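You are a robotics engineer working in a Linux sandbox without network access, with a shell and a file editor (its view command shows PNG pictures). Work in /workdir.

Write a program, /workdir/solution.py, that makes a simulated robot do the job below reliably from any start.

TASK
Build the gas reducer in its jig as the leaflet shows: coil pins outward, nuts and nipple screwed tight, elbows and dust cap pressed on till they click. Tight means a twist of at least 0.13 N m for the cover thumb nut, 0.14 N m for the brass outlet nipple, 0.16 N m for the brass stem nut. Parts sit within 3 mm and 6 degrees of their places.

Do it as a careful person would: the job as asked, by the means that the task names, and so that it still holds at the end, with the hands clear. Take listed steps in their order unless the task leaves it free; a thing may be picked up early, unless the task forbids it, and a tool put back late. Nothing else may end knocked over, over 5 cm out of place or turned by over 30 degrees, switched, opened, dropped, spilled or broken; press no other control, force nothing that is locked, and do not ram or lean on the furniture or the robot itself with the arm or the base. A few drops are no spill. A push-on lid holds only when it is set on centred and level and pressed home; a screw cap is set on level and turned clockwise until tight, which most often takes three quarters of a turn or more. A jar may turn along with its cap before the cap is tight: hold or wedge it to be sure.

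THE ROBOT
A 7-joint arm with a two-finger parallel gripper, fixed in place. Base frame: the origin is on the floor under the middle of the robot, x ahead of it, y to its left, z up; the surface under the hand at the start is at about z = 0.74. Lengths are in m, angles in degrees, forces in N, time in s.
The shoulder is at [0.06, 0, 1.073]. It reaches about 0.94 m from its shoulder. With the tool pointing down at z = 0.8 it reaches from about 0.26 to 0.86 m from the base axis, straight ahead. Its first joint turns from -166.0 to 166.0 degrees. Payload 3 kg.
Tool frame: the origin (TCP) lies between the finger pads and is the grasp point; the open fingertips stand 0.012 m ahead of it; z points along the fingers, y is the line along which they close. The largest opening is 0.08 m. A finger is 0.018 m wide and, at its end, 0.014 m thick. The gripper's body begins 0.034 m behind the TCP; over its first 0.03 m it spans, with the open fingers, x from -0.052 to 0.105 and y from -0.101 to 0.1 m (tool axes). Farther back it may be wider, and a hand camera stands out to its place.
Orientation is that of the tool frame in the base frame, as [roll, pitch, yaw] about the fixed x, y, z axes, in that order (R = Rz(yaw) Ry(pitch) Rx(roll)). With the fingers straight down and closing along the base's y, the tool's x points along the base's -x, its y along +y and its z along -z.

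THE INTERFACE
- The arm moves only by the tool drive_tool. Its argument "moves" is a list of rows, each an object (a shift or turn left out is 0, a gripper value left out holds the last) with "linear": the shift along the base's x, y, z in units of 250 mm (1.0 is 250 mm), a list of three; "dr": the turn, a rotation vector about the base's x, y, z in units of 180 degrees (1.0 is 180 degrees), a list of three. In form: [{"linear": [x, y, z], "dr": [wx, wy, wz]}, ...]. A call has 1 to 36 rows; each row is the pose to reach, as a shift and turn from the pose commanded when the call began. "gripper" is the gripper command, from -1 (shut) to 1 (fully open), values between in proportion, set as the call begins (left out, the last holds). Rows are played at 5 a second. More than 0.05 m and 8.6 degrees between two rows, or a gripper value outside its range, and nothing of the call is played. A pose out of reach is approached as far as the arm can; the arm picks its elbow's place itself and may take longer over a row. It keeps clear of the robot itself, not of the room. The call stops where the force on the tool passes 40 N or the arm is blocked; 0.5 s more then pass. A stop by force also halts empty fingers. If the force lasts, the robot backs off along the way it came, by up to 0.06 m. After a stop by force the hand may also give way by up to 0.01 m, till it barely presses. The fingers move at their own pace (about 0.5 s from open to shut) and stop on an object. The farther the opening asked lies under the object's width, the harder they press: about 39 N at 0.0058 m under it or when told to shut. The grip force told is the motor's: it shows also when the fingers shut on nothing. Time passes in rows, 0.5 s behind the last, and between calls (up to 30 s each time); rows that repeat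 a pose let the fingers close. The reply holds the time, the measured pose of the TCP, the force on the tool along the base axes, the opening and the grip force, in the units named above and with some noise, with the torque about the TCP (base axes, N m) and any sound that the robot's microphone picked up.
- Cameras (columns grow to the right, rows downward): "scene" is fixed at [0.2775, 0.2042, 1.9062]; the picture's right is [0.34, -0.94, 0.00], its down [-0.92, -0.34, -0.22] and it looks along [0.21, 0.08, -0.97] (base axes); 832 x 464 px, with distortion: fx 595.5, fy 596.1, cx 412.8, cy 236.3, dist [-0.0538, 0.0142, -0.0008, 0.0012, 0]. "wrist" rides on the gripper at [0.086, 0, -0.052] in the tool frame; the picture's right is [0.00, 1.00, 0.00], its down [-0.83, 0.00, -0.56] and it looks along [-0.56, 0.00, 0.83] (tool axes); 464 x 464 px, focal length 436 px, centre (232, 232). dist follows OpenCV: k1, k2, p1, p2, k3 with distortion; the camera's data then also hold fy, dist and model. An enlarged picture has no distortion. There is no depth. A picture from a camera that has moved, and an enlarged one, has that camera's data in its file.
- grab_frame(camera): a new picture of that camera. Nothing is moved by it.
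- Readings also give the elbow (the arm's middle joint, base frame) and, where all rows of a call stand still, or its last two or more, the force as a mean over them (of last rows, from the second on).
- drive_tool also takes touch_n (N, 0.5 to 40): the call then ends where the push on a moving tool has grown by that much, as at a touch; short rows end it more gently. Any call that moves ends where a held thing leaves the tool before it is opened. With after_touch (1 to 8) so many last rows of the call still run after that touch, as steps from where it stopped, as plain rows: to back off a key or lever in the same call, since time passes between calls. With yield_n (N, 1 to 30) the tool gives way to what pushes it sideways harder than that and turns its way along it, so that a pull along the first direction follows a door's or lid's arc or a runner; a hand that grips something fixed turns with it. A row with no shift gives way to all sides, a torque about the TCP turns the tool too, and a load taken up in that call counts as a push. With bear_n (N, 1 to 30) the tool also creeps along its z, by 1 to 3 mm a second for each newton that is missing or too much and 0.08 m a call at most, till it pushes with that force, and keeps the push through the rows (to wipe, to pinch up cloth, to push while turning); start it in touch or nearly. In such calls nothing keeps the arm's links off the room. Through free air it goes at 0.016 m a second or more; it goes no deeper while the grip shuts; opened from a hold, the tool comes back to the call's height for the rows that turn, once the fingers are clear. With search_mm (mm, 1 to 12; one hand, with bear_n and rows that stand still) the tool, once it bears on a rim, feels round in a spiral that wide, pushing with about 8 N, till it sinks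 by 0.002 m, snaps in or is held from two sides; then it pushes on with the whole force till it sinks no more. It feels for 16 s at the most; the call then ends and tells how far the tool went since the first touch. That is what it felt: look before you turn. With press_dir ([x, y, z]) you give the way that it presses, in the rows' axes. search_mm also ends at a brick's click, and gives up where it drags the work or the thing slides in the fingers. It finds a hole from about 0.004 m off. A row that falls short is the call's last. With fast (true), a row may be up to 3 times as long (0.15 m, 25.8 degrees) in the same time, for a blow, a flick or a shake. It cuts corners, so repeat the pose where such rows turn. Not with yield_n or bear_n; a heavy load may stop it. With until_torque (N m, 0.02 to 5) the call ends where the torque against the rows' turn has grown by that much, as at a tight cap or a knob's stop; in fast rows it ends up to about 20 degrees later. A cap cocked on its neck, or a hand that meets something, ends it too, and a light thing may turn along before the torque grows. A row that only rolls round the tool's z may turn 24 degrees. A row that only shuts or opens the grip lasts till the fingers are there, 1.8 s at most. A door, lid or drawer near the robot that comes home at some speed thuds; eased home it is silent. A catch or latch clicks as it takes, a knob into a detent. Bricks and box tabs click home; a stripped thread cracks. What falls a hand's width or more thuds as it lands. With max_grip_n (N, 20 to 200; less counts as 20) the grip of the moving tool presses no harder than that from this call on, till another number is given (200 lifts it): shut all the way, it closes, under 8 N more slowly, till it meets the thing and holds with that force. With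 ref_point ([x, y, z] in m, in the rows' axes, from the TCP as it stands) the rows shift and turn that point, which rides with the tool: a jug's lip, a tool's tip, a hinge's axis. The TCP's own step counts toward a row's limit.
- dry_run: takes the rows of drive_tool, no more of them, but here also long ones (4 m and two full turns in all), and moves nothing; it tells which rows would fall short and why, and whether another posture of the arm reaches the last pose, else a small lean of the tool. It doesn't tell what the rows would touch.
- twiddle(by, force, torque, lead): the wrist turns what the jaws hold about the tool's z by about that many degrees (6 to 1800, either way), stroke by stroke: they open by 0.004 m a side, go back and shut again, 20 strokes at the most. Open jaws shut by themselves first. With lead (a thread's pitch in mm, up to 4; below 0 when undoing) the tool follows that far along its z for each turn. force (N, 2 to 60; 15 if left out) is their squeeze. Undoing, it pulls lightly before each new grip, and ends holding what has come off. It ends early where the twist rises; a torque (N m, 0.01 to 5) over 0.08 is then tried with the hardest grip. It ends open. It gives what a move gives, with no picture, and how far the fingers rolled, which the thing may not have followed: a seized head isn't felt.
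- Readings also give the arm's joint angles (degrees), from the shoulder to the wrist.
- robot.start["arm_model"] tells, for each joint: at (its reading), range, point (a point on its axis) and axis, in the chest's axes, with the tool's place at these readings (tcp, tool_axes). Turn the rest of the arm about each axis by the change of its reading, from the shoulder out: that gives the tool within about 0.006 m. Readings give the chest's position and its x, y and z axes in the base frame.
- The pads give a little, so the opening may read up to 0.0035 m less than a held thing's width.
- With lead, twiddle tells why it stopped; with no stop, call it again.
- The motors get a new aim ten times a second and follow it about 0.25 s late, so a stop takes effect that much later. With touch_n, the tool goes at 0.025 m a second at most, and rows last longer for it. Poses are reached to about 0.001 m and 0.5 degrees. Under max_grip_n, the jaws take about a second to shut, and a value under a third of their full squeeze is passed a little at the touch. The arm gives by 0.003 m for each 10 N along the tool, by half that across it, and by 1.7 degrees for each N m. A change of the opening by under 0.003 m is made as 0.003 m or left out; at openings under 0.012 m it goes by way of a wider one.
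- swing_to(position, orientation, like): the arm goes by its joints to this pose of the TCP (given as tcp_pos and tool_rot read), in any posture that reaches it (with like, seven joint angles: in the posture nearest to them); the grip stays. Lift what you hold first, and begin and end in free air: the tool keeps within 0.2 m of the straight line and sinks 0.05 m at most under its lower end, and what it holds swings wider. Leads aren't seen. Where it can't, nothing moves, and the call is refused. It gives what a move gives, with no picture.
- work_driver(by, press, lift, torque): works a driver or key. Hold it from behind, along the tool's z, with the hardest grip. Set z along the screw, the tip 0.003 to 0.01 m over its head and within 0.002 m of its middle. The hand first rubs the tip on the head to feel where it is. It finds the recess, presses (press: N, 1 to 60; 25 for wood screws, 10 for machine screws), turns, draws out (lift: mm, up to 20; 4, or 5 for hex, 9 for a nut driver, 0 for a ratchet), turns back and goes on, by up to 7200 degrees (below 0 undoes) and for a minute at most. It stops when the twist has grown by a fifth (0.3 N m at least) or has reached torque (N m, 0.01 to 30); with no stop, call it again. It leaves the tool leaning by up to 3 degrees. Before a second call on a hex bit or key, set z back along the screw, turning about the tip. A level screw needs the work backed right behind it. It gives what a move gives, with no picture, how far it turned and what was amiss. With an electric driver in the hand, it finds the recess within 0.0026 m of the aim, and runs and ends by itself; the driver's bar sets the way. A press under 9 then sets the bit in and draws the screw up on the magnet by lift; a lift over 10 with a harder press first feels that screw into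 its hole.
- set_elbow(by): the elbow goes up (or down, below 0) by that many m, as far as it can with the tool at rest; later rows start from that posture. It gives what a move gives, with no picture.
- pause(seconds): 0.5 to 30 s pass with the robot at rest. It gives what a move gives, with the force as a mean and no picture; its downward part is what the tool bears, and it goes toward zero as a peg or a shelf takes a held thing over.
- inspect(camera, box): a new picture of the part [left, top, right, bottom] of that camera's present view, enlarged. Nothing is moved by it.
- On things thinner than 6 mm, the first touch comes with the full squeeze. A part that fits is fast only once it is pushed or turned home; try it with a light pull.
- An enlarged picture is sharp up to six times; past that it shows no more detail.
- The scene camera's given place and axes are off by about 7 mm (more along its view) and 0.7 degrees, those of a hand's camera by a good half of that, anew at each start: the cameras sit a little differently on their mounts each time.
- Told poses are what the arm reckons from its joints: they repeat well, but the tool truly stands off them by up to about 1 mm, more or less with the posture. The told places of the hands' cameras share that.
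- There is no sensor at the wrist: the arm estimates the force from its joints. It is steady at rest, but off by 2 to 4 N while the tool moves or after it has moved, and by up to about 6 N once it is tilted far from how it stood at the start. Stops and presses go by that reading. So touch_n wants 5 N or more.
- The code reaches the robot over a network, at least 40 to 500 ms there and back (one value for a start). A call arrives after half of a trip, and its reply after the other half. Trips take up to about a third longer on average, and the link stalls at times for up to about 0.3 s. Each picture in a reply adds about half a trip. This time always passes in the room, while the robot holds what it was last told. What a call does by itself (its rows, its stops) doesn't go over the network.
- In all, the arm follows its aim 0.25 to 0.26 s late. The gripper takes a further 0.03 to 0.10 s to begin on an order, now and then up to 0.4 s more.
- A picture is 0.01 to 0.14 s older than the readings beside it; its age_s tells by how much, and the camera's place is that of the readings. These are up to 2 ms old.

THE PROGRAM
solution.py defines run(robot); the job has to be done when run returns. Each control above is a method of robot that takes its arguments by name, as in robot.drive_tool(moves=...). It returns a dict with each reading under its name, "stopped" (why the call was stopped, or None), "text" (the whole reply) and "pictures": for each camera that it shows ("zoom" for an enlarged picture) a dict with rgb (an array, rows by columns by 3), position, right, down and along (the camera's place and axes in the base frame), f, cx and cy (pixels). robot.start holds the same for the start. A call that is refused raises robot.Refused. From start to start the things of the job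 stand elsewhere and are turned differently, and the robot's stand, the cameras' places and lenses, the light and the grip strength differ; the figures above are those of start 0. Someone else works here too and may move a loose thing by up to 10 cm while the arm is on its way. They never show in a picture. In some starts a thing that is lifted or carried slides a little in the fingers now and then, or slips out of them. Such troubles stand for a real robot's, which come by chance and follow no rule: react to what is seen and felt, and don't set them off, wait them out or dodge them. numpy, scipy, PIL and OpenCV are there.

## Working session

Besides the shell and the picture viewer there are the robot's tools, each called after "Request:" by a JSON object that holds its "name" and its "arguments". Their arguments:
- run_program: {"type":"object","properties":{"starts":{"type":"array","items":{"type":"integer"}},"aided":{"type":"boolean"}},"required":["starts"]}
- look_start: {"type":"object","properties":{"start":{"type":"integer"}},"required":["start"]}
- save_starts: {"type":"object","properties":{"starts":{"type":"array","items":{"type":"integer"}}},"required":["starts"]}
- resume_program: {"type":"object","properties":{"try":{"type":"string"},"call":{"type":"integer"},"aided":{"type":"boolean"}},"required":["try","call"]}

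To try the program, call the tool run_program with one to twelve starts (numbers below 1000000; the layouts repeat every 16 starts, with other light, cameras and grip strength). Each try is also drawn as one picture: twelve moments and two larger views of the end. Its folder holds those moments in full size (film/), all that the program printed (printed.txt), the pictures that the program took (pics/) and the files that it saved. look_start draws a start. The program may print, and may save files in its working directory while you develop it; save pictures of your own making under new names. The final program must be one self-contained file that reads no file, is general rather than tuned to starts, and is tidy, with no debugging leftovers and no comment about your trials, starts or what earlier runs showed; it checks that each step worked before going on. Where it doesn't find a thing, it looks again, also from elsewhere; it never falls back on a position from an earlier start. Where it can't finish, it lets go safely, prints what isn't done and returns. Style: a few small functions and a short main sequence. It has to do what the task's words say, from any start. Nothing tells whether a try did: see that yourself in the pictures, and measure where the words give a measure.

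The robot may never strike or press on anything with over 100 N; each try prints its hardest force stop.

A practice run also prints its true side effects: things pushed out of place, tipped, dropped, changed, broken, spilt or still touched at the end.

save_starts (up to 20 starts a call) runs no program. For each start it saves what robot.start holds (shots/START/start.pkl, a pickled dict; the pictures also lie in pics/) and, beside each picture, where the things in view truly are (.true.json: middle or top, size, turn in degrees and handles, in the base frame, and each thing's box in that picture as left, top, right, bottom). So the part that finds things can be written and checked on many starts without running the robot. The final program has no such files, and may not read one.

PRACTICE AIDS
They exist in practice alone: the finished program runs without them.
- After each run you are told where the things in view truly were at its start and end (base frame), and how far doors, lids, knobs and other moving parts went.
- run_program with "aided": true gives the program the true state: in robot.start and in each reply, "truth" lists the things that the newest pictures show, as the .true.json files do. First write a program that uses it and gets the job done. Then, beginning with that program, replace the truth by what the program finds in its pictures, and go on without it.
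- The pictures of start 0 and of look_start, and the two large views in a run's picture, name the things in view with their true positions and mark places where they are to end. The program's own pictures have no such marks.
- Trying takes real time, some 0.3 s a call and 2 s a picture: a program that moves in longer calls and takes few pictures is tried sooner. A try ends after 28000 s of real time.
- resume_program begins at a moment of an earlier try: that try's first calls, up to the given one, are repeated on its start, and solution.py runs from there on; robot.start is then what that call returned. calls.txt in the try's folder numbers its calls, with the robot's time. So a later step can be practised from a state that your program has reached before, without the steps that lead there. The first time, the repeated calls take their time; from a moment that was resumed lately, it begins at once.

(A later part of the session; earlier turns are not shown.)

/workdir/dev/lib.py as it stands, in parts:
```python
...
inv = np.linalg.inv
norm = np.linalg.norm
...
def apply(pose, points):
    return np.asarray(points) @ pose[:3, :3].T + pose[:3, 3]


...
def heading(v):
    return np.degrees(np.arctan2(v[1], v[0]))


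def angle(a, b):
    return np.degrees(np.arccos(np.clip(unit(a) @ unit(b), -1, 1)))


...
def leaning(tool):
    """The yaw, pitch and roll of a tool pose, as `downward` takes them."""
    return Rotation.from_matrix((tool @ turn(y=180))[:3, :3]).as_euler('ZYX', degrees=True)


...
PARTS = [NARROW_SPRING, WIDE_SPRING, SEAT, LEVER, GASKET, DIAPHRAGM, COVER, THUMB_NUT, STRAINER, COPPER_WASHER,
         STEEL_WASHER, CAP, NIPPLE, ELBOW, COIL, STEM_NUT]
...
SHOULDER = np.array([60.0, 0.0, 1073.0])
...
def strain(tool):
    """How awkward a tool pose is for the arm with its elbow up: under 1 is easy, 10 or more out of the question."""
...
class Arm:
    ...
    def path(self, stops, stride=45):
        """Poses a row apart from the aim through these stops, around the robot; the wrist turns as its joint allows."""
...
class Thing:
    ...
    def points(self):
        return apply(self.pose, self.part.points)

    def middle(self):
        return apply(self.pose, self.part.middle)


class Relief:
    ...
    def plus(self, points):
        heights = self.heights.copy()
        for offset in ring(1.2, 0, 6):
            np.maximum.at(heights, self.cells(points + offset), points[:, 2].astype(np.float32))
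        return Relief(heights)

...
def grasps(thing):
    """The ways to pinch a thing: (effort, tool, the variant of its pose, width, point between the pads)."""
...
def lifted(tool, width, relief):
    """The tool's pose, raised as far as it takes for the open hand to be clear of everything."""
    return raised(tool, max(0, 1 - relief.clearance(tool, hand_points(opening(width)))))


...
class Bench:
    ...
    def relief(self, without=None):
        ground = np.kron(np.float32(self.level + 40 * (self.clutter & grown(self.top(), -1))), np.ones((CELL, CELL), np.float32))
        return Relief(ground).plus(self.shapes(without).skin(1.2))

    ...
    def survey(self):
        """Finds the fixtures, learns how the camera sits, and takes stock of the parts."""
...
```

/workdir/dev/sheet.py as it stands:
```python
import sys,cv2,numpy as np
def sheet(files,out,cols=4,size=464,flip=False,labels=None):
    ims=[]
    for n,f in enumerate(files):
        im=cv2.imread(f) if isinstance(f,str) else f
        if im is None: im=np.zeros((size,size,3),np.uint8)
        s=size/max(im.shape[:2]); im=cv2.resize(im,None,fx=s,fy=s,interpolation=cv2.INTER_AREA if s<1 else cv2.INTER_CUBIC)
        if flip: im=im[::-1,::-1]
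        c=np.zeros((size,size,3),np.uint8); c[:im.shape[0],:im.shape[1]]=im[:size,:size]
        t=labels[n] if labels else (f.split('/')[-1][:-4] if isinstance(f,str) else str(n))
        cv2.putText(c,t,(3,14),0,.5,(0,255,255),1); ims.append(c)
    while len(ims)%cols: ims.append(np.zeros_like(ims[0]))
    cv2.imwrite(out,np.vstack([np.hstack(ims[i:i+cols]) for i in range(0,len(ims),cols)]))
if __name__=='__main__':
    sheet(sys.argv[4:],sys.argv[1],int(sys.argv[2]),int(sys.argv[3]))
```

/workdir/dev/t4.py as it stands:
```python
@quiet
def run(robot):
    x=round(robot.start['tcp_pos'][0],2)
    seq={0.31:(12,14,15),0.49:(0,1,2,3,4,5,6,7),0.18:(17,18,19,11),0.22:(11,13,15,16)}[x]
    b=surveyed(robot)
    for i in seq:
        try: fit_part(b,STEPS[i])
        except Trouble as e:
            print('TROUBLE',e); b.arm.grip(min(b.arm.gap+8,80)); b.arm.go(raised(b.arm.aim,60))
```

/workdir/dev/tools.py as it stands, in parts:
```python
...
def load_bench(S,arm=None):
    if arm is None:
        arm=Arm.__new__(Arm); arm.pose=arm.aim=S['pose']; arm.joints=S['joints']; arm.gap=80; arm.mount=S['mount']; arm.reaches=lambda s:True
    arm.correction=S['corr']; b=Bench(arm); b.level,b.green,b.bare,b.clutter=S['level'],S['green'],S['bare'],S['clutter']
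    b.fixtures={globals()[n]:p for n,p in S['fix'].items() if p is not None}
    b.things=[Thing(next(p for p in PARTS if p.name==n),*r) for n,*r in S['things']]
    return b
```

```bash
cd /workdir && grep -v "^ rec" runs/016_start1/log.txt | cut -c1-260 | tail -150
```

```text
   m1 d [-0.05  0.06  0.16] [ 0.    0.   -0.68] match 0.44
calib [ 7.33 -4.45 -1.06 -0.02  0.05 -0.22 -3.84 -2.15  3.18  0.   -0.53  0.25] 0.48925488637448256
   m2 d [-0.29  0.55 -0.01] [ 0.   -0.   -0.84] match 0.6
[('coil', 0.64), ('copper washer', 1.0), ('cover', 0.63), ('diaphragm', 0.77), ('elbow', 0.28), ('elbow', 0.28), ('gasket', 0.6), ('lever', 0.48), ('narrow spring', 0.33), ('nipple', 0.4), ('steel washer', 1.0), ('stem nut', 0.67), ('strainer', 0.62), ('thumb 
== plan narrow spring True t 233.0 at [784.47 -94.28 748.  ] tilt 0 tool [129.71   0.    -0.  ] -> [516.18 262.61 763.07] [135.1   -0.05   0.02] held [ 0. -0. 16.] w 13.5 e 0.1 cpu 0.3
   m27 d [0.28 0.11 0.  ] [0.   0.   1.05] match 0.51
    #158 drive {'gripper': -0.5} t 244.6 [783.1 -94.4 775.3] F [-0.6, -0.4, 0.2] gap 19.7 0.0 j [  -1   56   -8   78   10   47 -142] 
    #159 drive {'touch_n': 8} t 246.2 [783.4 -94.  755.3] F [-0.1, 0.8, -0.6] gap 19.7 0.0 j [  -1   58   -8   77   10   46 -142] 
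    #160 drive {'gripper': -1.0} t 247.4 [783.2 -93.7 754.9] F [0.7, 0.6, -0.3] gap 12.8 22.6 j [  -1   58   -8   77   10   46 -142] 
   m28 d [ 0.31 -0.68  0.11] [-0.2  -0.64 -0.04] match 0.32
   m29 d [ 0.38 -0.2  -0.03] [ 0.81 -0.38 -0.  ] match 0.38
   m30 d [ 0.53 -0.2   0.05] [-0.55 -1.15 -0.15] match 0.31
    #165 drive {'touch_n': 8} t 256.0 [515.3 262.7 777.8] F [0.9, 0.2, 0.3] gap 12.8 22.1 j [  35   28   -5  130    4   23 -108] 
  placed off [ 0.08  0.56 -1.45] jig z 22.5
    #166 drive {'gripper': -0.5} t 257.2 [515.2 262.7 777.9] F [0.8, 0.2, 0.2] gap 20.0 0.1 j [  35   28   -5  130    4   23 -108] 
   m31 d [-0.01 -1.19  1.08] [-0.27 -0.6  -0.04] match 0.5
  RESULT narrow spring True [ 0.09 -1.23  1.08] [-0.27 -0.6  -0.04] 0.5
== plan valve seat True t 259.7 at [ 714.32 -130.52  747.75] tilt 0 tool [120.01  -0.     0.  ] -> [472.26 306.37 763.93] [135.1   -0.05   0.02] held [ 0.  -0.  21.3] w 16 e 1.3 cpu 0.5
   m32 d [ 0.01 -0.16  0.  ] [-0. -0. -0.] match 0.86
    #173 drive {'gripper': -0.43} t 266.3 [ 714.2 -130.3  780.1] F [0.6, 0.5, -0.5] gap 22.6 0.0 j [   0   45  -12   98   14   38 -140] 
    #174 drive {'touch_n': 8} t 267.7 [ 714.6 -129.7  760.3] F [0.6, 0.3, 0.2] gap 22.6 0.1 j [  -1   48  -11   97   14   37 -140] 
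    #175 drive {'gripper': -1.0} t 268.9 [ 714.5 -129.8  760.2] F [0.5, 0.5, -0.2] gap 14.8 22.5 j [  -1   48  -11   97   14   37 -140] 
   m33 d [ 0.94 -0.9  -0.61] [ 0.12  0.   -0.01] match 0.78
   m34 d [ 0.96 -0.14 -0.62] [0.14 0.   0.  ] match 0.85
   m35 d [ 4.96 -0.16 -3.05] [ 0.17 -0.09  0.03] match 0.7
    #180 drive {'touch_n': 8} t 277.5 [471.5 306.5 791.4] F [-0.3, -1.6, 2.0] gap 14.8 22.0 j [  40   25   -3  134    3   22 -101] stopped in row 5: TOUCH
    #181 drive {'bear_n': 8, 'search_mm': 3, 'press_dir': [0, 0, -1]} t 284.2 [472.2 305.5 785.5] F [0.8, 1.0, -1.3] gap 14.8 21.9 j [  39   26   -2  133    2   21 -101] the tool went since the first touch: [0.0006, -0.0008, 0.0] | stops so far: 1, the hardest
    #182 drive {'touch_n': 8} t 285.6 [472.3 305.6 785.5] F [0.3, 0.9, -0.7] gap 14.8 21.9 j [  39   26   -2  133    2   21 -101] stops so far: 1, the hardest at 40 N | stopped in row 1: TOUCH
  placed off [ 1.03 -1.17  0.99] jig z 25.8
    #183 drive {'gripper': -0.43} t 286.8 [472.3 305.6 785.4] F [0.3, 1.1, -1.2] gap 22.9 0.0 j [  39   26   -2  133    2   21 -101] stops so far: 1, the hardest at 40 N
    #184 drive {} t 287.7 [472.  305.6 806.7] F [-0.4, 0.1, -1.0] gap 22.9 0.1 j [  39   22   -2  134    2   24 -100] stops so far: 1, the hardest at 40 N
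    #185 drive {'gripper': 1.0} t 289.4 [472.1 305.9 826.6] F [-1.6, 0.9, 0.0] gap 80.0 0.1 j [  38   20   -2  134    1   26 -100] stops so far: 1, the hardest at 40 N
   m36 d [ 0.27 -0.7  -0.24] [-0.04 -0.17  0.  ] match 0.89
  RESULT valve seat True [ 0.29 -0.7  -0.24] [-0.04 -0.17  0.  ] 0.89
== plan lever True t 289.4 at [484.41  -8.92 745.1 ] tilt 0 tool [127.14  -0.     0.  ] -> [494.94 283.78 781.1 ] [135.1   -0.05   0.02] held [-12.   -0.   13.7] w 11.2 e 1.6 cpu 0.1
    #188 drive {'gripper': 1.0} t 293.5 [491.6 -18.4 823.5] F [0.5, 0.9, 0.9] gap 80.0 0.1 j [  11   11  -12  150    7   19 -135] stops so far: 1, the hardest at 40 N
   m37 d [0.04 0.34 0.  ] [-0.   -0.   -0.35] match 0.45
    #190 drive {'gripper': -0.55} t 295.1 [491.8 -17.7 793.3] F [-0.3, 1.0, -0.4] gap 17.7 0.1 j [   9   17   -9  149   11   14 -137] stops so far: 1, the hardest at 40 N
    #191 drive {'touch_n': 8} t 297.5 [491.9 -17.9 752.9] F [0.9, 1.0, -1.5] gap 17.7 0.1 j [   5   24   -5  147   13    9 -139] stops so far: 1, the hardest at 40 N
    #192 drive {'gripper': -1.0} t 298.7 [491.8 -17.9 752.8] F [0.9, 0.6, -1.5] gap 11.3 21.9 j [   5   24   -5  147   13    9 -139] stops so far: 1, the hardest at 40 N
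    #193 drive {} t 302.2 [502.8 275.4 812.9] F [0.5, -0.3, 0.3] gap 11.3 22.3 j [  34   22   -2  133    2   25 -105] stops so far: 1, the hardest at 40 N
   m38 d [ 0.37 -0.8  -0.66] [0.51 0.37 0.18] match 0.72
   m39 d [1.18 0.4  0.18] [0.15 2.06 0.64] match 0.49
   m40 d [ 1.21  0.14 -0.62] [0.5  0.33 0.21] match 0.71
    #195 drive {} t 303.7 [503.  275.2 807.7] F [-0.2, 0.8, 0.0] gap 11.3 22.0 j [  34   23   -2  132    2   25 -105] stops so far: 1, the hardest at 40 N
    #196 drive {'touch_n': 8} t 305.7 [504.1 275.  794.4] F [-0.8, 1.0, 0.3] gap 11.3 21.3 j [  34   25   -2  132    2   23 -105] stops so far: 1, the hardest at 40 N | stopped in row 6: TOUCH
  placed off [ 1.28 -0.34  0.14] jig z 42.1
    #197 drive {'gripper': -0.55} t 306.9 [503.3 275.7 794.6] F [-0.8, 0.1, -0.5] gap 18.3 0.1 j [  34   25   -2  132    2   23 -105] stops so far: 1, the hardest at 40 N
    #198 drive {} t 307.9 [502.5 275.1 844.6] F [1.7, 1.0, -0.1] gap 18.3 0.0 j [  34   18   -2  133    1   30 -104] stops so far: 1, the hardest at 40 N
    #199 drive {'gripper': 1.0} t 310.1 [503.6 275.5 865. ] F [1.4, -0.2, 0.6] gap 80.0 0.0 j [  34   15   -2  133    1   32 -104] stops so far: 1, the hardest at 40 N
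   m41 d [ 2.04 -1.52  2.02] [-0.83 -1.21  0.52] match 0.49
  RESULT lever True [ 2.17 -1.6   2.03] [-0.83 -1.21  0.52] 0.49
== plan gasket True t 310.1 at [221.62 358.81 751.84] tilt 0 tool [132.26  -0.     0.  ] -> [494.95 283.77 799.6 ] [135.1   -0.05   0.02] held [ 0.   62.75  3.75] w 10.5 e 0.0 cpu 0.1
    #202 drive {'gripper': 1.0} t 313.9 [267.9 400.4 868.7] F [1.5, 0.2, -0.2] gap 80.0 0.0 j [ 51   6  11 147  -2  27 -69] stops so far: 1, the hardest at 40 N
   m42 d [ 0.37 -0.33 -0.  ] [-0.   -0.    0.14] match 0.59
    #204 drive {'gripper': -0.57} t 315.6 [267.9 400.9 838.8] F [0.4, -0.8, -0.9] gap 16.8 0.1 j [ 52  11  10 147  -4  23 -67] stops so far: 1, the hardest at 40 N
    #205 drive {'touch_n': 8} t 319.6 [268.4 401.4 754.6] F [0.3, 1.7, -0.1] gap 16.8 0.1 j [ 57  26   4 144  -8  11 -64] stops so far: 1, the hardest at 40 N
    #206 drive {'gripper': -1.0} t 320.8 [268.4 401.3 754.5] F [0.4, 1.5, 0.0] gap 10.7 22.1 j [ 57  26   4 144  -8  11 -64] stops so far: 1, the hardest at 40 N
    #207 drive {} t 324.5 [539.2 328.5 819.7] F [0.7, 0.9, 0.0] gap 10.7 21.8 j [  33   28    1  120   -1   31 -100] stops so far: 1, the hardest at 40 N
   m43 d [ 0.02 -1.23 -1.  ] [-1.75 -0.61  0.71] match 0.5
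   m44 d [ 0.84 -1.11 -1.  ] [-1.76 -0.69  0.73] match 0.5
   m45 d [ 4.07 -1.12 -0.68] [-0.74  3.1  -2.32] match 0.35
    #209 drive {} t 326.0 [538.3 328.  815.4] F [0.5, 0.9, 0.8] gap 10.7 21.1 j [  33   28    2  122   -1   28 -100] stops so far: 1, the hardest at 40 N
    #210 drive {'touch_n': 8} t 327.5 [538.5 328.4 812.1] F [0.3, 1.6, 0.0] gap 10.7 21.6 j [  33   29    2  122   -2   28 -100] stops so far: 1, the hardest at 40 N | stopped in row 4: TOUCH
    #211 drive {'bear_n': 8, 'search_mm': 3, 'press_dir': [0, 0, -1]} t 338.2 [538.6 328.2 801.4] F [0.5, 1.2, 1.5] gap 10.7 22.4 j [  32   30    2  121   -2   27 -100] the tool went since the first touch: [0.0001, -0.0002, -0.0108] | stops so far: 1, the hard
    #212 drive {'touch_n': 8} t 339.0 [538.6 328.2 801.4] F [-0.2, 0.3, 3.6] gap 10.7 22.1 j [  32   30    2  121   -3   27 -100] stops so far: 1, the hardest at 40 N
  placed off [ 0.93 -0.54 -0.62] jig z 59.9
    #213 drive {'gripper': -0.57} t 340.2 [538.8 328.1 800.4] F [0.2, -0.2, 0.8] gap 16.8 0.0 j [  32   30    2  121   -3   27 -100] stops so far: 1, the hardest at 40 N
    #214 drive {} t 341.4 [538.7 328.1 894.8] F [-1.2, 0.4, -0.7] gap 16.8 0.0 j [  30   19    4  122   -2   38 -101] stops so far: 1, the hardest at 40 N
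    #215 drive {'gripper': 1.0} t 343.5 [535.8 326.5 914.5] F [0.0, 1.6, 0.6] gap 80.0 0.1 j [  30   16    4  122   -2   40 -101] stops so far: 1, the hardest at 40 N
   m46 d [0.76 0.08 0.46] [-0.44 -0.06  0.15] match 0.53
  RESULT gasket True [0.76 0.08 0.46] [-0.44 -0.06  0.15] 0.53
== plan diaphragm True t 343.5 at [356.75 557.78 746.6 ] tilt 0 tool [97.79 -0.    0.  ] -> [494.95 283.77 796.6 ] [90.1  -0.02  0.05] held [ 0.  -0.  16.6] w 13 e 0.9 cpu 0.2
    #218 drive {'gripper': 1.0} t 347.5 [356.7 557.8 869.5] F [1.0, 0.6, -0.3] gap 80.0 0.1 j [ 58  30   4 109  -3  42 -34] stops so far: 1, the hardest at 40 N
   m47 d [ 0.04 -0.18  0.02] [ 0.    0.   -0.03] match 0.71
    #220 drive {'gripper': -0.5} t 349.2 [356.9 557.1 839.5] F [0.3, 0.7, -0.1] gap 19.7 0.1 j [ 58  33   4 109  -3  39 -34] stops so far: 1, the hardest at 40 N
    #221 drive {'touch_n': 8} t 353.2 [357.  557.3 755.8] F [2.3, 0.8, 1.5] gap 19.7 0.1 j [ 60  43   2 106  -3  31 -34] stops so far: 1, the hardest at 40 N
    #222 drive {'gripper': -1.0} t 354.4 [356.8 557.6 755.9] F [1.6, 1.3, 0.6] gap 11.9 21.8 j [ 60  43   2 106  -3  31 -33] stops so far: 1, the hardest at 40 N
    #223 drive {} t 358.0 [495.  283.4 833. ] F [0.8, 0.1, -0.9] gap 11.9 22.3 j [ 37  19  -4 133   3  28 -59] stops so far: 1, the hardest at 40 N
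   m48 d [ 0.2  -0.26 -0.51] [0.09 0.54 0.01] match 0.52
   m49 d [ 0.19  0.18 -0.5 ] [-0.01  0.56  0.03] match 0.51
   m50 d [ 2.72 -0.34 -3.47] [0.04 0.55 0.02] match 0.51
    #225 drive {} t 359.6 [495.1 283.7 828.5] F [0.8, 1.2, 0.1] gap 11.9 22.1 j [ 36  20  -3 134   4  26 -60] stops so far: 1, the hardest at 40 N
    #226 drive {'touch_n': 8} t 361.4 [495.4 283.9 813.3] F [1.1, 2.5, 4.1] gap 11.9 21.6 j [ 36  22  -3 133   4  24 -60] stops so far: 1, the hardest at 40 N
  placed off [0.53 0.29 0.53] jig z 58.0
    #227 drive {'gripper': -0.5} t 363.0 [495.4 283.8 813.3] F [0.9, 1.6, 0.3] gap 20.0 0.1 j [ 36  22  -3 133   4  24 -60] stops so far: 1, the hardest at 40 N
    #228 drive {} t 364.2 [494.3 283.3 905.4] F [0.0, 0.1, -0.2] gap 20.0 0.1 j [ 36  10  -3 134   2  36 -58] stops so far: 1, the hardest at 40 N
    #229 drive {'gripper': 1.0} t 366.3 [494.9 282.4 926. ] F [-0.2, 0.8, 0.1] gap 80.0 0.0 j [ 36   7  -3 133   1  39 -58] stops so far: 1, the hardest at 40 N
   m51 d [0.33 0.08 0.36] [-0.32 -0.01  0.1 ] match 0.66
  RESULT diaphragm True [0.33 0.04 0.36] [-0.32 -0.01  0.1 ] 0.66
== plan wide spring True t 366.3 at [350.22 166.2  749.1 ] tilt 0 tool [150.52  -0.     0.  ] -> [494.96 283.77 799.5 ] [150.1   -0.05   0.  ] held [-0. -0. 17.] w 18.8 e 0.1 cpu 0.2
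    #232 drive {'gripper': 1.0} t 370.7 [350.2 166.7 798.6] F [-0.4, 0.9, 0.7] gap 80.0 0.1 j [  32    7   -2  166    2    7 -122] stops so far: 1, the hardest at 40 N
   m52 d [-0.01  0.12 -0.  ] [-0.   -0.    5.59] match 0.49
    #234 drive {'gripper': -0.38} t 372.5 [350.1 166.4 775.9] F [1.6, 0.0, 0.1] gap 24.6 0.0 j [  31   13   -1  165    3    2 -122] stops so far: 1, the hardest at 40 N
    #235 drive {'touch_n': 8} t 373.9 [350.6 167.  756.1] F [0.3, 0.6, -0.2] gap 24.6 0.0 j [  30   18    0  164    2   -2 -122] stops so far: 1, the hardest at 40 N
    #236 drive {'gripper': -1.0} t 375.1 [350.5 167.  756.2] F [0.1, 0.4, -0.3] gap 18.0 22.2 j [  30   18    0  164    2   -2 -122] stops so far: 1, the hardest at 40 N
    #237 drive {} t 378.0 [494.8 284.1 835.6] F [0.2, -0.5, 0.3] gap 18.0 21.8 j [  37   19   -4  134    2   28 -118] stops so far: 1, the hardest at 40 N
   m53 d [-1.05 -0.74 -0.35] [0.2  0.24 0.15] match 0.48
   m54 d [ 0.46  0.08 -0.14] [0.12 0.25 0.07] match 0.47
   m55 d [-0.85  0.53  0.42] [-0.19 -2.81 -0.29] match 0.45
    #239 drive {} t 379.5 [495.4 283.  830.9] F [-0.3, 1.7, 0.7] gap 18.0 21.6 j [  37   20   -4  133    2   27 -119] stops so far: 1, the hardest at 40 N
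    #240 drive {'touch_n': 8} t 381.6 [495.1 282.8 815.9] F [0.0, 1.1, -0.4] gap 18.0 22.1 j [  38   22   -5  133    4   26 -119] stops so far: 1, the hardest at 40 N | stopped in row 6: TOUCH
  placed off [-0.34 -0.49 -0.25] jig z 60.1
    #241 drive {'gripper': -0.38} t 382.8 [495.1 282.8 815.9] F [0.0, 0.2, -1.6] gap 24.9 0.1 j [  37   22   -3  133    3   26 -118] stops so far: 1, the hardest at 40 N
    #242 drive {} t 383.6 [495.4 283.  839.8] F [0.3, 0.6, 0.3] gap 24.9 0.1 j [  36   18   -3  133    2   29 -118] stops so far: 1, the hardest at 40 N
    #243 drive {'gripper': 1.0} t 385.7 [495.7 283.3 858.8] F [0.8, 0.1, -0.6] gap 80.0 0.1 j [  36   16   -3  133    2   31 -118] stops so far: 1, the hardest at 40 N
   m56 d [ 0.41 -0.59  0.23] [-0.25 -0.55  1.59] match 0.56
  RESULT wide spring True [ 0.51 -0.63  0.23] [-0.25 -0.55  1.59] 0.56
== plan cover True t 385.7 at [ 84.78 522.47 753.1 ] tilt 0 tool [69.73 -0.    0.  ] -> [494.96 283.77 798.3 ] [90.1  -0.02  0.05] held [-0.   -0.   28.97] w 32 e 1.0 cpu 0.2
    #246 drive {'gripper': 1.0} t 390.6 [ 84.9 522.7 883.1] F [0.3, 0.6, -0.6] gap 80.0 0.0 j [ 84  13   3 133  -1  34  19] stops so far: 1, the hardest at 40 N
   m57 d [-0.88 -0.88  0.01] [ 0.    0.   -0.02] match 0.64
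    #248 drive {'gripper': -0.03} t 392.2 [ 85.5 522.  853.1] F [-0.1, 0.3, 0.0] gap 38.9 0.0 j [ 84  17   3 133  -2  30  19] stops so far: 1, the hardest at 40 N
    #249 drive {'touch_n': 8} t 396.5 [ 85.8 522.7 768.7] F [0.3, 0.5, -0.2] gap 38.9 0.1 j [ 86  29   1 131  -2  20  19] stops so far: 1, the hardest at 40 N
    #250 drive {'gripper': -1.0} t 397.3 [ 86.  522.5 768.6] F [2.7, 0.3, 1.2] gap 31.9 22.1 j [ 86  29   1 131  -2  20  19] stops so far: 2, the hardest at 40 N | stopped in row 1: the force on the tool passed its limit at 40 N (the readings are from after th
    #251 drive {} t 402.0 [494.8 284.1 855. ] F [0.4, -0.2, -2.3] gap 31.9 22.3 j [ 45  17 -11 134   6  30 -61] stops so far: 2, the hardest at 40 N
   m58 d [ 0.16 -0.38 -0.83] [-0.04 -0.21 -0.01] match 0.5
   m59 d [ 1.    0.67 -0.82] [-0.03 -0.21 -0.01] match 0.51
   m60 d [ 1.1   0.15 -2.95] [-0.32  1.76 -0.21] match 0.41
    #253 drive {} t 403.7 [494.6 284.  851.2] F [-0.7, -0.3, -1.3] gap 31.9 22.0 j [ 44  17 -11 134   6  30 -62] stops so far: 2, the hardest at 40 N
    #254 drive {'touch_n': 8} t 406.1 [495.1 284.5 828. ] F [-1.8, -0.1, 4.0] gap 31.9 22.3 j [ 46  21 -12 133   9  27 -64] stops so far: 2, the hardest at 40 N
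  placed off [0.24 0.28 0.94] jig z 60.1
    #255 drive {'gripper': -0.03} t 407.8 [495.1 284.5 828.1] F [0.8, 0.3, 0.3] gap 38.9 0.0 j [ 46  21 -12 133   9  27 -64] stops so far: 2, the hardest at 40 N
    #256 drive {} t 409.0 [494.4 284.3 920.5] F [1.3, -0.5, -0.7] gap 38.9 0.0 j [ 47   8 -14 133   3  39 -59] stops so far: 2, the hardest at 40 N
    #257 drive {'gripper': 1.0} t 411.0 [494.3 284.4 941.2] F [1.3, 1.1, -1.5] gap 79.5 0.2 j [ 47   6 -14 132   2  42 -59] stops so far: 2, the hardest at 40 N
   m61 d [ 0.1  -0.07  0.52] [ 0.3  -0.03  0.03] match 0.55
  RESULT cover True [0.11 0.   0.52] [ 0.3  -0.03  0.03] 0.55
== plan thumb nut True t 411.0 at [543.77 -68.33 747.1 ] tilt 0 tool [45. -0.  0.] -> [494.83 358.77 808.13] [45.1   0.02  0.05] held [ 0.  0. 14.] w 20 e 0.0 cpu 0.2
    #260 drive {'gripper': 1.0} t 415.3 [543.5 -68.2 794.8] F [0.4, 0.2, 0.0] gap 79.5 0.1 j [ 19  24 -23 138  25  22 -71] stops so far: 2, the hardest at 40 N
   m62 d [ 0.68 -0.28  0.  ] [0. 0. 0.] match 0.01
TROUBLE the thumb nut is not where it was
    #262 drive {'gripper': 1.0} t 416.6 [543.5 -68.  794.9] F [0.4, 0.2, -0.1] gap 79.5 0.1 j [ 19  24 -23 138  25  22 -71] stops so far: 2, the hardest at 40 N
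    #263 drive {} t 418.0 [543.8 -68.3 854.3] F [0.4, 0.2, -0.4] gap 79.5 0.0 j [ 24  15 -30 140  15  28 -64] stops so far: 2, the hardest at 40 N
END real 543 cpu 59 robot 418.0
```

```bash
cd /workdir && grep -v "^ rec" runs/016_start3/log.txt | cut -c1-330 | tail -90
```

```text
   m1 d [-0.25  0.41  0.05] [ 0.   -0.    1.15] match 0.42
calib [ 2.35  3.05 -0.52  0.05 -0.02 -0.36 -4.1   1.57  2.19 -0.1   0.05  0.35] 0.49131870777308434
   m2 d [-0.36  0.68 -0.  ] [0.   0.   0.83] match 0.67
[('coil', 0.65), ('copper washer', 1.0), ('cover', 0.64), ('diaphragm', 0.74), ('dust cap', 0.44), ('elbow', 0.22), ('elbow', 0.29), ('gasket', 0.6), ('lever', 0.53), ('narrow spring', 0.41), ('nipple', 0.37), ('steel washer', 1.0), ('stem nut', 0.73), ('strainer', 0.66), ('thumb nut', 0.54), ('thumb nut', 0.56), ('thumb nut', 0
TROUBLE the hand cannot get at the coil
== plan steel washer True t 209.6 at [598.09 240.22 769.43] tilt 0 tool [74.83  0.    0.  ] -> [352.67 497.11 827.49] [74.79 -0.03 -0.05] held [-0.  -0.   4.7] w 24 e 0.2 cpu 0.3
   m31 d [0.03 0.04 0.  ] [ 0.  0. -0.] match 0.78
    #123 drive {'gripper': -0.22} t 215.8 [597.8 240.7 793.2] F [-1.6, -0.9, 0.6] gap 31.3 0.0 j [ 41  34 -16 117  18  31 -63] 
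    #124 drive {'touch_n': 8} t 217.3 [597.6 241.1 773.2] F [-0.5, 0.2, 0.0] gap 31.3 0.0 j [ 40  37 -15 116  19  29 -63] 
    #125 drive {'gripper': -1.0} t 218.7 [597.6 241.1 772.8] F [-1.1, -0.9, -0.7] gap 21.3 41.9 j [ 40  37 -15 116  19  29 -63] 
   m32 d [-0.87  0.2  -0.93] [-0.75  0.15 -0.  ] match 0.69
   m33 d [ 1.11 -0.02 -0.64] [-0.72 -0.2  -0.01] match 0.67
   m34 d [ 1.51 -0.22 -0.6 ] [-0.71  6.23 -0.06] match 0.63
    #129 drive {'touch_n': 8} t 226.3 [352.6 496.7 829.7] F [-0.2, -2.3, 1.3] gap 21.3 42.0 j [ 72  27 -12 122   9  32 -21] 
  placed off [ 0.02  0.14 -1.53] jig z 86.4
    #130 drive {'gripper': -0.22} t 227.5 [352.6 496.7 829.7] F [-0.3, -2.3, 1.3] gap 31.3 0.0 j [ 72  27 -12 122   9  32 -21] 
   m35 d [-0.36  0.35 -1.19] [0.75 0.02 0.  ] match 0.14
  RESULT steel washer True [-0.36  0.36 -1.19] [0.75 0.02 0.  ] 0.14
== plan stem nut True t 230.7 at [602.5   73.52 747.53] tilt 0 tool [105.   0.  -0.] -> [352.67 497.11 832.29] [104.79  -0.01  -0.06] held [ 0.  0. 14.] w 24 e 0.0 cpu 0.1
   m36 d [-0.12 -0.05 -0.  ] [-0.    0.    0.01] match 0.82
    #137 drive {'gripper': -0.22} t 237.7 [602.   73.4 773.4] F [-0.1, -1.2, 2.7] gap 30.8 0.2 j [  24   32  -14  126   18   24 -110] 
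    #138 drive {'touch_n': 8} t 239.3 [602.6  73.4 753.8] F [-1.9, -0.7, 1.6] gap 30.8 0.2 j [  22   35  -12  124   19   22 -111] 
    #139 drive {'gripper': -1.0} t 240.6 [602.5  73.4 753.9] F [-2.1, -0.8, 1.6] gap 21.6 41.9 j [  22   35  -12  125   19   22 -111] 
   m37 d [-0.04 -0.06 -0.05] [-0.03 -0.13  0.  ] match 0.83
   m38 d [-0.04 -0.06 -0.05] [-0.03 -0.13  0.  ] match 0.83
   m39 d [ 2.66 -0.29 -1.58] [ 0.03 -1.59  0.  ] match 0.51
    #143 drive {'touch_n': 8} t 249.1 [352.6 496.7 847.9] F [-0.4, -2.7, 1.1] gap 21.6 42.3 j [ 66  24  -7 122   5  34 -49] stopped in row 3: TOUCH
  placed off [-0.24 -0.24  1.39] jig z 94.1
    #144 twidd {'by': 1800, 'force': 15, 'torque': 0.25, 'lead': 1.0} t 310.6 [352.4 496.  845.1] F [0.5, -2.3, -0.4] gap 34.8 0.0 j [ 91  29 -31 121  25  37 119] fingers rolled: 1080.0 | strokes: 7
    #145 twidd {'by': 1800, 'force': 15, 'torque': 0.25, 'lead': 1.0} t 377.4 [353.  496.1 842.7] F [-0.6, -2.8, 0.4] gap 35.1 0.1 j [ 65  25  -6 122   4  34  39] fingers rolled: 859.0 | strokes: 7 | stopped: the twist at the wrist rose to the torque asked for
    #146 drive {'gripper': -0.22} t 378.7 [353.  496.1 842.7] F [-0.5, -2.8, 0.4] gap 31.1 0.2 j [ 65  25  -6 122   4  34  39] 
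   m40 d [ 0.55 -0.06  1.02] [0.9  0.39 0.  ] match 0.75
  RESULT stem nut True [0.49 0.07 1.02] [0.9  0.39 0.  ] 0.75
== plan strainer True t 382.2 at [434.45  77.09 754.53] tilt 0 tool [89.99 -0.    0.  ] -> [490.81 358.02 775.57] [89.79 -0.02 -0.05] held [ 0.   0.  31.7] w 12 e 0.9 cpu 0.5
   m41 d [ 0.15 -0.15  0.  ] [-0.    0.   -0.01] match 0.62
    #153 drive {'gripper': -0.53} t 390.0 [434.3  77.7 791.6] F [-0.2, -1.2, 0.4] gap 18.9 0.1 j [ 30  13 -14 157  17  10 -91] 
    #154 drive {'touch_n': 8} t 391.8 [434.3  78.  771.3] F [-0.8, -4.1, 1.6] gap 18.9 0.0 j [ 26  18  -9 156  21   7 -94] 
    #155 drive {'gripper': -1.0} t 393.1 [434.3  78.  771.4] F [-0.5, -4.1, 1.6] gap 10.5 41.7 j [ 26  17  -9 156  21   7 -94] 
   m42 d [-0.82  0.12  0.51] [-0.17 -2.1  -0.  ] match 0.68
   m43 d [-0.82 -0.12  0.51] [-0.17 -2.1  -0.  ] match 0.68
   m44 d [ 1.26 -0.16 -0.71] [ 0.15 -1.52  0.  ] match 0.54
    #159 drive {'touch_n': 8} t 400.8 [491.3 358.5 806.7] F [-1.6, 1.0, 3.8] gap 10.5 42.0 j [ 51  28 -11 124   7  30 -54] 
  placed off [ 0.42  1.14 -1.17] jig z 34.9
    #160 drive {'gripper': -0.53} t 402.2 [491.2 357.6 806.5] F [-0.4, -1.7, 0.3] gap 18.6 0.1 j [ 51  28 -11 124   7  30 -54] 
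   m45 d [ 0.37 -0.86  0.8 ] [-0.22 -0.17 -0.  ] match 0.41
  RESULT strainer True [ 0.42 -0.92  0.8 ] [-0.22 -0.17 -0.  ] 0.41
END real 501 cpu 51 robot 405.0
```

```bash
cd /workdir && grep -v "^ rec" runs/016_start0/log.txt | cut -c1-330 | tail -60; cat runs/016_start0/printed.txt | tail -20
```

```text
   m1 d [ 0.04  0.3  -0.23] [-0.   -0.    1.07] match 0.36
calib [-2.05 -2.48 -0.38 -0.   -0.02  0.1   1.67 -1.33 -4.48  0.15 -0.07 -0.19] 0.47982844565296967
   m2 d [-0.2   0.54  0.  ] [ 0.   -0.    1.11] match 0.67
[('coil', 0.6), ('copper washer', 1.0), ('cover', 0.61), ('diaphragm', 0.74), ('dust cap', 0.5), ('elbow', 0.26), ('elbow', 0.28), ('gasket', 0.59), ('lever', 0.46), ('narrow spring', 0.46), ('nipple', 0.36), ('steel washer', 1.0), ('stem nut', 0.7), ('strainer', 0.71), ('thumb nut', 0.54), ('thumb nut', 0.56), ('thumb nut', 0.5
== plan strainer False t 118.0 at [652.66 421.21 745.39] tilt 90 tool [45.27 12.   -0.  ] -> [125.   566.   745.39] [ 0. 12. -0.] held [-26.23   0.     6.16] w 12 e 5.6 cpu 1.9
   m24 d [-0.48 -0.02 -0.  ] [ 0.  -0.   0.8] match 0.07
TROUBLE the strainer is not where it was
== plan dust cap True t 127.4 at [494.34 112.78 751.14] tilt 0 tool [105.03  -0.    -0.  ] -> [561.22 358.55 781.63] [105.17   0.03  -0.01] held [-0.  0. 19.] w 29 e 0.0 cpu 0.2
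   m25 d [ 0.29 -0.23  0.  ] [ 0.   -0.   -0.01] match 0.41
    #80 drive {'gripper': -0.1} t 133.0 [495.  112.9 778.7] F [0.5, -1.6, -0.7] gap 36.0 0.1 j [ 16  21  -1 145   2  14 -92] 
    #81 drive {'touch_n': 8} t 134.5 [495.1 114.3 758.4] F [-1.5, -1.3, 0.5] gap 36.0 0.0 j [ 16  25  -1 144   2  11 -92] 
    #82 drive {'gripper': -1.0} t 135.7 [495.2 113.8 758.5] F [-1.9, -1.2, 0.3] gap 27.7 38.7 j [ 16  25  -1 144   2  11 -92] 
   m26 d [-0.99 -0.09 -0.61] [0.16 0.86 0.  ] match 0.59
   m27 d [0.39 0.09 0.07] [ 0.46  1.47 -0.01] match 0.57
   m28 d [0.52 0.71 0.27] [ 0.17  0.22 -0.02] match 0.37
    #86 drive {'touch_n': 8} t 141.8 [561.6 358.6 800.9] F [-0.5, -1.4, 3.6] gap 27.7 38.9 j [ 33  35   3 112  -2  33 -69] 
  placed off [0.17 0.25 0.89] jig z 43.1
    #87 drive {'bear_n': 25} t 144.8 [561.8 359.1 799.5] F [-8.7, -5.9, 24.6] gap 27.7 39.1 j [ 32  35   3 112  -2  32 -69] heard: snap
    #88 drive {'gripper': -0.1} t 146.6 [562.  359.3 799.4] F [-0.7, -2.1, -1.7] gap 35.6 0.0 j [ 32  35   3 112  -2  32 -69] 
   m29 d [0.86 0.58 0.35] [ 0.16 -0.96  0.  ] match 0.56
  RESULT dust cap True [1.05 0.62 0.35] [ 0.16 -0.96  0.  ] 0.56
TROUBLE the hand cannot get at the elbow
TROUBLE the hand cannot get at the elbow
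END real 192 cpu 46 robot 154.2
```

```bash
cd /workdir && bash dev/build.sh dev/hooks.py dev/t4.py && python dev/plan.py runs/016_start0 runs/016_start1 runs/016_start3 runs/016_start5; ls runs; cat dev/build.sh; ls shots | head -30
```

```text
runs/016_start0 13 s: strainer s11/12 e5 s-36/53 e11; nipple s0/0 e0 s49/-42 e10; elbow FAIL r=864 tilt 90; elbow FAIL r=856 tilt 90; stem nut s-35/-36 e10
runs/016_start1 9 s: dust cap MISSING; nipple s0/0 e3 s49/-42 e10; elbow FAIL r=839 tilt 90; elbow s0/0 e4 s49/-40 e13
runs/016_start3 8 s: nipple s0/0 e4 s49/-42 e10; elbow s11/11 e6 s-35/54 e14; elbow MISSING; coil FAIL r=683 tilt 0
runs/016_start5 7 s: valve seat g-11; thumb nut MISSING; nipple MISSING; elbow s0/0 e4 s-35/54 e14; elbow s0/0 e4 s-35/54 e14
002_start0
003_start0
004_start0
005_start0
006_start3
007_start3
008_start0
009_start0
010_start0
011_start0
012_start2
012_start5
012_start6
012_start7
013_start0
014_start0
014_start1
014_start10
014_start11
014_start2
014_start3
014_start4
014_start5
014_start6
014_start7
014_start8
014_start9
015_start5
016_start0
016_start1
016_start3
016_start5
#!/bin/bash
# usage: build.sh [extra files appended]
cd /workdir; cat src/*.py > dev/lib.py; cat dev/lib.py "$@" > solution.py
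0
1
10
11
12
13
14
15
2
3
4
5
6
7
8
9
```

```bash
cd /workdir && python - <<'E'
import sys,pickle; sys.path.insert(0,'dev')
from tools import *
np.set_printoptions(precision=0,suppress=True,linewidth=200)
for s in (0,1,3,5):
    S=pickle.load(open(f'runs/016_start{s}/survey.pkl','rb'))['state']
    print(s,'jig',S['fix']['JIG'][:3,3],round(heading(S['fix']['JIG'][:3,0])),'rack',S['fix']['RACK'][:3,3],round(heading(S['fix']['RACK'][:3,0])))
    for n,p,m,f in S['things']:
        part=next(x for x in PARTS if x.name==n); mid=apply(p,part.middle)
        print('   ',n,mid,'r',round(norm((mid-SHOULDER)[:2])),'az',round(heading(mid-SHOULDER)),'tilt',round(angle(p[:3,2],(0,0,1))),'yawx',round(heading(p[:3,0])),'yawz',round(heading(p[:3,2])),round(m,2)) if n in('coil','elbow','nipple','strainer','dust cap','thumb nut') else None
E
```

```text
0 jig [495. 425. 739.] -45 rack [713. 231. 739.] -44
    strainer [653. 421. 745.] r 727 az 35 tilt 90 yawx 45 yawz -135 0.71
    coil [454. 168. 759.] r 428 az 23 tilt 0 yawx 7 yawz -71 0.6
    nipple [362. 284. 749.] r 414 az 43 tilt 92 yawx -103 yawz 77 0.36
    dust cap [494. 113. 751.] r 449 az 15 tilt 0 yawx 0 yawz -81 0.5
    thumb nut [389. 231. 747.] r 402 az 35 tilt 0 yawx -5 yawz -91 0.66
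    elbow [843. 366. 750.] r 864 az 25 tilt 90 yawx -42 yawz -132 0.28
    elbow [866. 289. 750.] r 856 az 20 tilt 90 yawx -55 yawz -145 0.26
    thumb nut [707.  59. 747.] r 649 az 5 tilt 0 yawx -5 yawz -80 0.58
    thumb nut [759. -52. 747.] r 701 az -4 tilt 0 yawx 5 yawz -10 0.56
    thumb nut [553. 161. 747.] r 518 az 18 tilt 0 yawx -5 yawz -145 0.54
1 jig [495. 284. 739.] -45 rack [707. 100. 739.] -45
    strainer [600. 368. 754.] r 654 az 34 tilt 0 yawx -5 yawz 97 0.62
    coil [275. 218. 759.] r 306 az 45 tilt 0 yawx 159 yawz -101 0.64
    elbow [566. 113. 749.] r 518 az 13 tilt 90 yawx 124 yawz 34 0.28
    thumb nut [433.  58. 747.] r 378 az 9 tilt 0 yawx 5 yawz 78 0.49
    thumb nut [466.  85. 747.] r 414 az 12 tilt 0 yawx 0 yawz 123 0.51
    nipple [696. 246. 749.] r 682 az 21 tilt 92 yawx -71 yawz 109 0.4
    elbow [893. 106. 749.] r 839 az 7 tilt 90 yawx -166 yawz 104 0.28
    thumb nut [544. -68. 747.] r 489 az -8 tilt 0 yawx 0 yawz 30 0.75
    thumb nut [717. -38. 747.] r 658 az -3 tilt 0 yawx -5 yawz 0 0.57
3 jig [425. 425. 740.] -45 rack [637. 241. 740.] -45
    elbow [502. 525. 750.] r 686 az 50 tilt 90 yawx 110 yawz 20 0.29
    thumb nut [181. 375. 748.] r 394 az 72 tilt 0 yawx 0 yawz -33 0.6
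    thumb nut [530.  76. 748.] r 476 az 9 tilt 0 yawx -5 yawz -13 0.54
    strainer [434.  77. 755.] r 382 az 12 tilt 0 yawx 0 yawz 44 0.66
    nipple [617. 404. 749.] r 688 az 36 tilt 92 yawx -5 yawz 175 0.37
    elbow [585. 148. 750.] r 546 az 16 tilt 90 yawx 72 yawz -18 0.22
    dust cap [638. 112. 751.] r 589 az 11 tilt 0 yawx 5 yawz -29 0.44
    thumb nut [680.  37. 748.] r 621 az 3 tilt 0 yawx 5 yawz 29 0.59
    thumb nut [345. 201. 748.] r 348 az 35 tilt 0 yawx -5 yawz 134 0.56
    coil [574. 450. 759.] r 683 az 41 tilt 0 yawx 122 yawz 159 0.65
5 jig [459. 390. 739.] -45 rack [671. 206. 739.] -45
    elbow [662. 397. 749.] r 721 az 33 tilt 90 yawx -27 yawz -117 0.29
    nipple [284. 321. 749.] r 391 az 55 tilt 92 yawx 133 yawz -47 0.21
    dust cap [473.  56. 751.] r 416 az 8 tilt 0 yawx -5 yawz -115 0.55
    thumb nut [326. 253. 747.] r 367 az 44 tilt 0 yawx 0 yawz -32 0.51
    thumb nut [582. 135. 747.] r 539 az 14 tilt 0 yawx 5 yawz 3 0.55
    elbow [737. 258. 749.] r 724 az 21 tilt 90 yawx -40 yawz -130 0.26
    thumb nut [617.  73. 747.] r 562 az 7 tilt 0 yawx 0 yawz 76 0.47
    strainer [710.  47. 754.] r 652 az 4 tilt 0 yawx 5 yawz -133 0.7
    coil [563.  41. 759.] r 505 az 5 tilt 0 yawx 157 yawz 68 0.71
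```

View /workdir/start0/pics/000_scene.png

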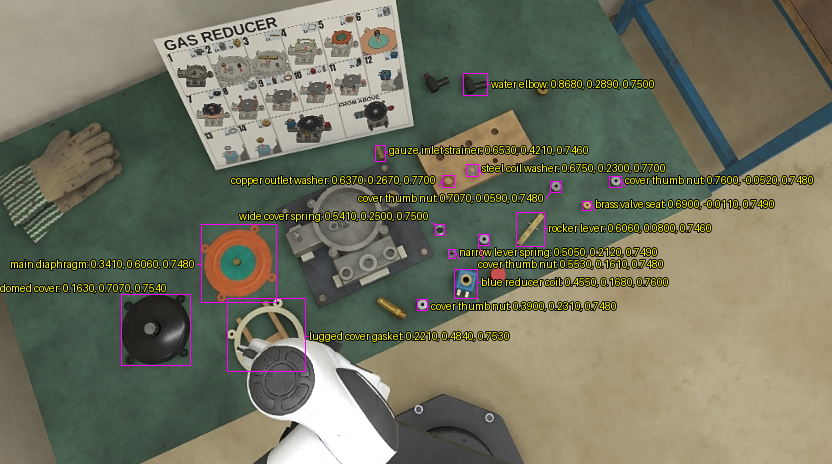

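```bash
cd /workdir && ls shots/3 shots/3/pics; python - <<'E'
import json,glob
for s in range(16):
    f=glob.glob(f'shots/{s}/**/*scene*.true.json',recursive=True)[0]
    d=json.load(open(f))
    if s==0: print(json.dumps(d)[:1200])
E
```

```text
shots/3:
pics
start.pkl

shots/3/pics:
000_scene.json
000_scene.png
000_scene.true.json
000_wrist.json
000_wrist.png
000_wrist.true.json
{"time_s": 0.0, "things": [{"name": "brass valve seat", "centre": [0.69, -0.011, 0.749], "size": [0.016, 0.016, 0.018], "yaw": 5.0, "tilt": 0, "foot_top_z": [0.74, 0.758], "box": [582, 201, 591, 210]}, {"name": "narrow lever spring", "centre": [0.505, 0.212, 0.749], "size": [0.014, 0.014, 0.018], "yaw": 70.0, "tilt": 0, "foot_top_z": [0.74, 0.758], "box": [448, 249, 455, 258]}, {"name": "rocker lever", "centre": [0.606, 0.08, 0.746], "size": [0.08, 0.026, 0.012], "yaw": 161.0, "tilt": 0, "foot_top_z": [0.74, 0.752], "box": [516, 212, 544, 246]}, {"name": "lugged cover gasket", "centre": [0.221, 0.484, 0.753], "size": [0.136, 0.136, 0.002], "yaw": -35.0, "tilt": 0, "foot_top_z": [0.752, 0.753], "box": [227, 298, 305, 371]}, {"name": "main diaphragm", "centre": [0.341, 0.606, 0.748], "size": [0.136, 0.136, 0.016], "yaw": -48.0, "tilt": 0, "foot_top_z": [0.74, 0.756], "box": [201, 224, 276, 302]}, {"name": "wide cover spring", "centre": [0.541, 0.25, 0.75], "size": [0.019, 0.019, 0.02], "yaw": 120.0, "tilt": 0, "foot_top_z": [0.74, 0.76], "box": [435, 224, 444, 235]}, {"name": "domed cover", "centre": [0.163, 0.707, 0.754], "size": [0.136, 0.136, 0.028], "yaw": -62.0, "tilt": 0, "foot
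```

```bash
cd /workdir && cat > dev/dbg1.py <<'E'
import sys,pickle; sys.path.insert(0,'dev')
from tools import *
np.set_printoptions(precision=1,suppress=True,linewidth=200)
def show(s,name,idx=0):
    b=load_bench(pickle.load(open(f'runs/016_start{s}/survey.pkl','rb'))['state'])
    t=sorted([t for t in b.things if t.part.name==name],key=lambda t:-norm(t.middle()[:2]))[idx]
    here=b.relief(t).plus(t.points())
    print(s,name,t.middle())
    for e,tool,pose,w,p in grasps(t):
        st=strain(tool)
        if st<30:
            L=lifted(tool,w,here); print('  w',w,leaning(tool),'strain %.1f'%st,'lift %.1f'%(L[2,3]-tool[2,3]),'pt',apply(inv(L),p))
    return b,t
show(0,'elbow'); show(0,'elbow',1); show(1,'elbow'); b,t=show(3,'coil')
r=b.relief(t).heights; c=(t.middle()[:2]+1200).astype(int)
im=np.clip((r[c[0]-250:c[0]+250,c[1]-250:c[1]+250]-735)*3,0,255).astype(np.uint8); cv2.circle(im,(250,250),20,255); cv2.imwrite('/tmp/r.png',im[::-1,::-1])
E
python dev/dbg1.py
```

```text
0 elbow [842.7 366.3 749.5]
  w 47 [-137.2   49.8   -6.2] strain 25.3 lift 19.1 pt [-14.6   1.3  15.3]
  w 47 [ 44.7 -35.9   4.9] strain 10.2 lift 35.2 pt [20.7 -2.5 31.4]
0 elbow [865.9 289.4 749.5]
  w 47 [-146.6   23.9   -4.4] strain 29.4 lift 6.2 pt [-2.5  0.4  8.7]
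  w 47 [ 33.4 -23.9   4.4] strain 12.7 lift 6.2 pt [ 2.5 -0.4  8.7]
  w 47 [ 32.3 -35.9   4.9] strain 4.8 lift 24.6 pt [14.4 -1.7 22.8]
1 elbow [892.6 105.6 749.2]
  w 42 [ 13.6 -24.   -0. ] strain 11.1 lift 2.5 pt [1.  0.  5.3]
  w 42 [ 13.6 -36.   -0. ] strain 2.3 lift 22.7 pt [13.3  0.  21.4]
  w 42 [-166.4   24.     0. ] strain 17.7 lift 2.5 pt [-1.  -0.   5.3]
  w 42 [-166.4   36.     0. ] strain 12.3 lift 3.1 pt [-1.8 -0.   5.5]
3 coil [573.6 449.8 759. ]
  w 36 [121.6  -0.   -0. ] strain 0.0 lift 34.5 pt [ 0.   0.  37.5]
  w 36 [121.6  12.   -0. ] strain 0.0 lift 40.1 pt [-8.3  0.  42.3]
  w 36 [121.6 -12.   -0. ] strain 0.0 lift 29.7 pt [ 6.2  0.  32. ]
  w 36 [121.6  24.   -0. ] strain 0.0 lift 48.2 pt [-19.6   0.   47. ]
  w 36 [121.6 -24.   -0. ] strain 0.0 lift 32.6 pt [13.3  0.  32.8]
  w 36 [121.6  36.   -0. ] strain 0.0 lift 57.4 pt [-33.7   0.   49.4]
  w 36 [121.6 -36.   -0. ] strain 0.0 lift 38.7 pt [22.8  0.  34.3]
  w 36 [121.6  44.   -0. ] strain 0.0 lift 62.6 pt [-43.5   0.   48. ]
  w 36 [121.6  50.   -0. ] strain 0.0 lift 67.8 pt [-51.9   0.   46.6]
  w 36 [-58.4  -0.    0. ] strain 6.5 lift 34.5 pt [-0.  -0.  37.5]
  w 36 [-58.4  12.    0. ] strain 2.2 lift 29.7 pt [-6.2 -0.  32. ]
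  w 36 [-58.4 -12.    0. ] strain 13.7 lift 40.1 pt [ 8.3 -0.  42.3]
  w 36 [-58.4  24.    0. ] strain 0.6 lift 32.6 pt [-13.3  -0.   32.8]
  w 36 [-58.4 -24.    0. ] strain 21.6 lift 48.2 pt [19.6 -0.  47. ]
  w 36 [-58.4  36.    0. ] strain 0.1 lift 38.7 pt [-22.8  -0.   34.3]
  w 36 [-58.4 -36.    0. ] strain 28.2 lift 57.4 pt [33.7 -0.  49.4]
  w 36 [-58.4  44.    0. ] strain 0.1 lift 44.0 pt [-30.5  -0.   34.6]
  w 36 [-58.4  50.    0. ] strain 0.1 lift 47.0 pt [-36.   -0.   33.2]
```

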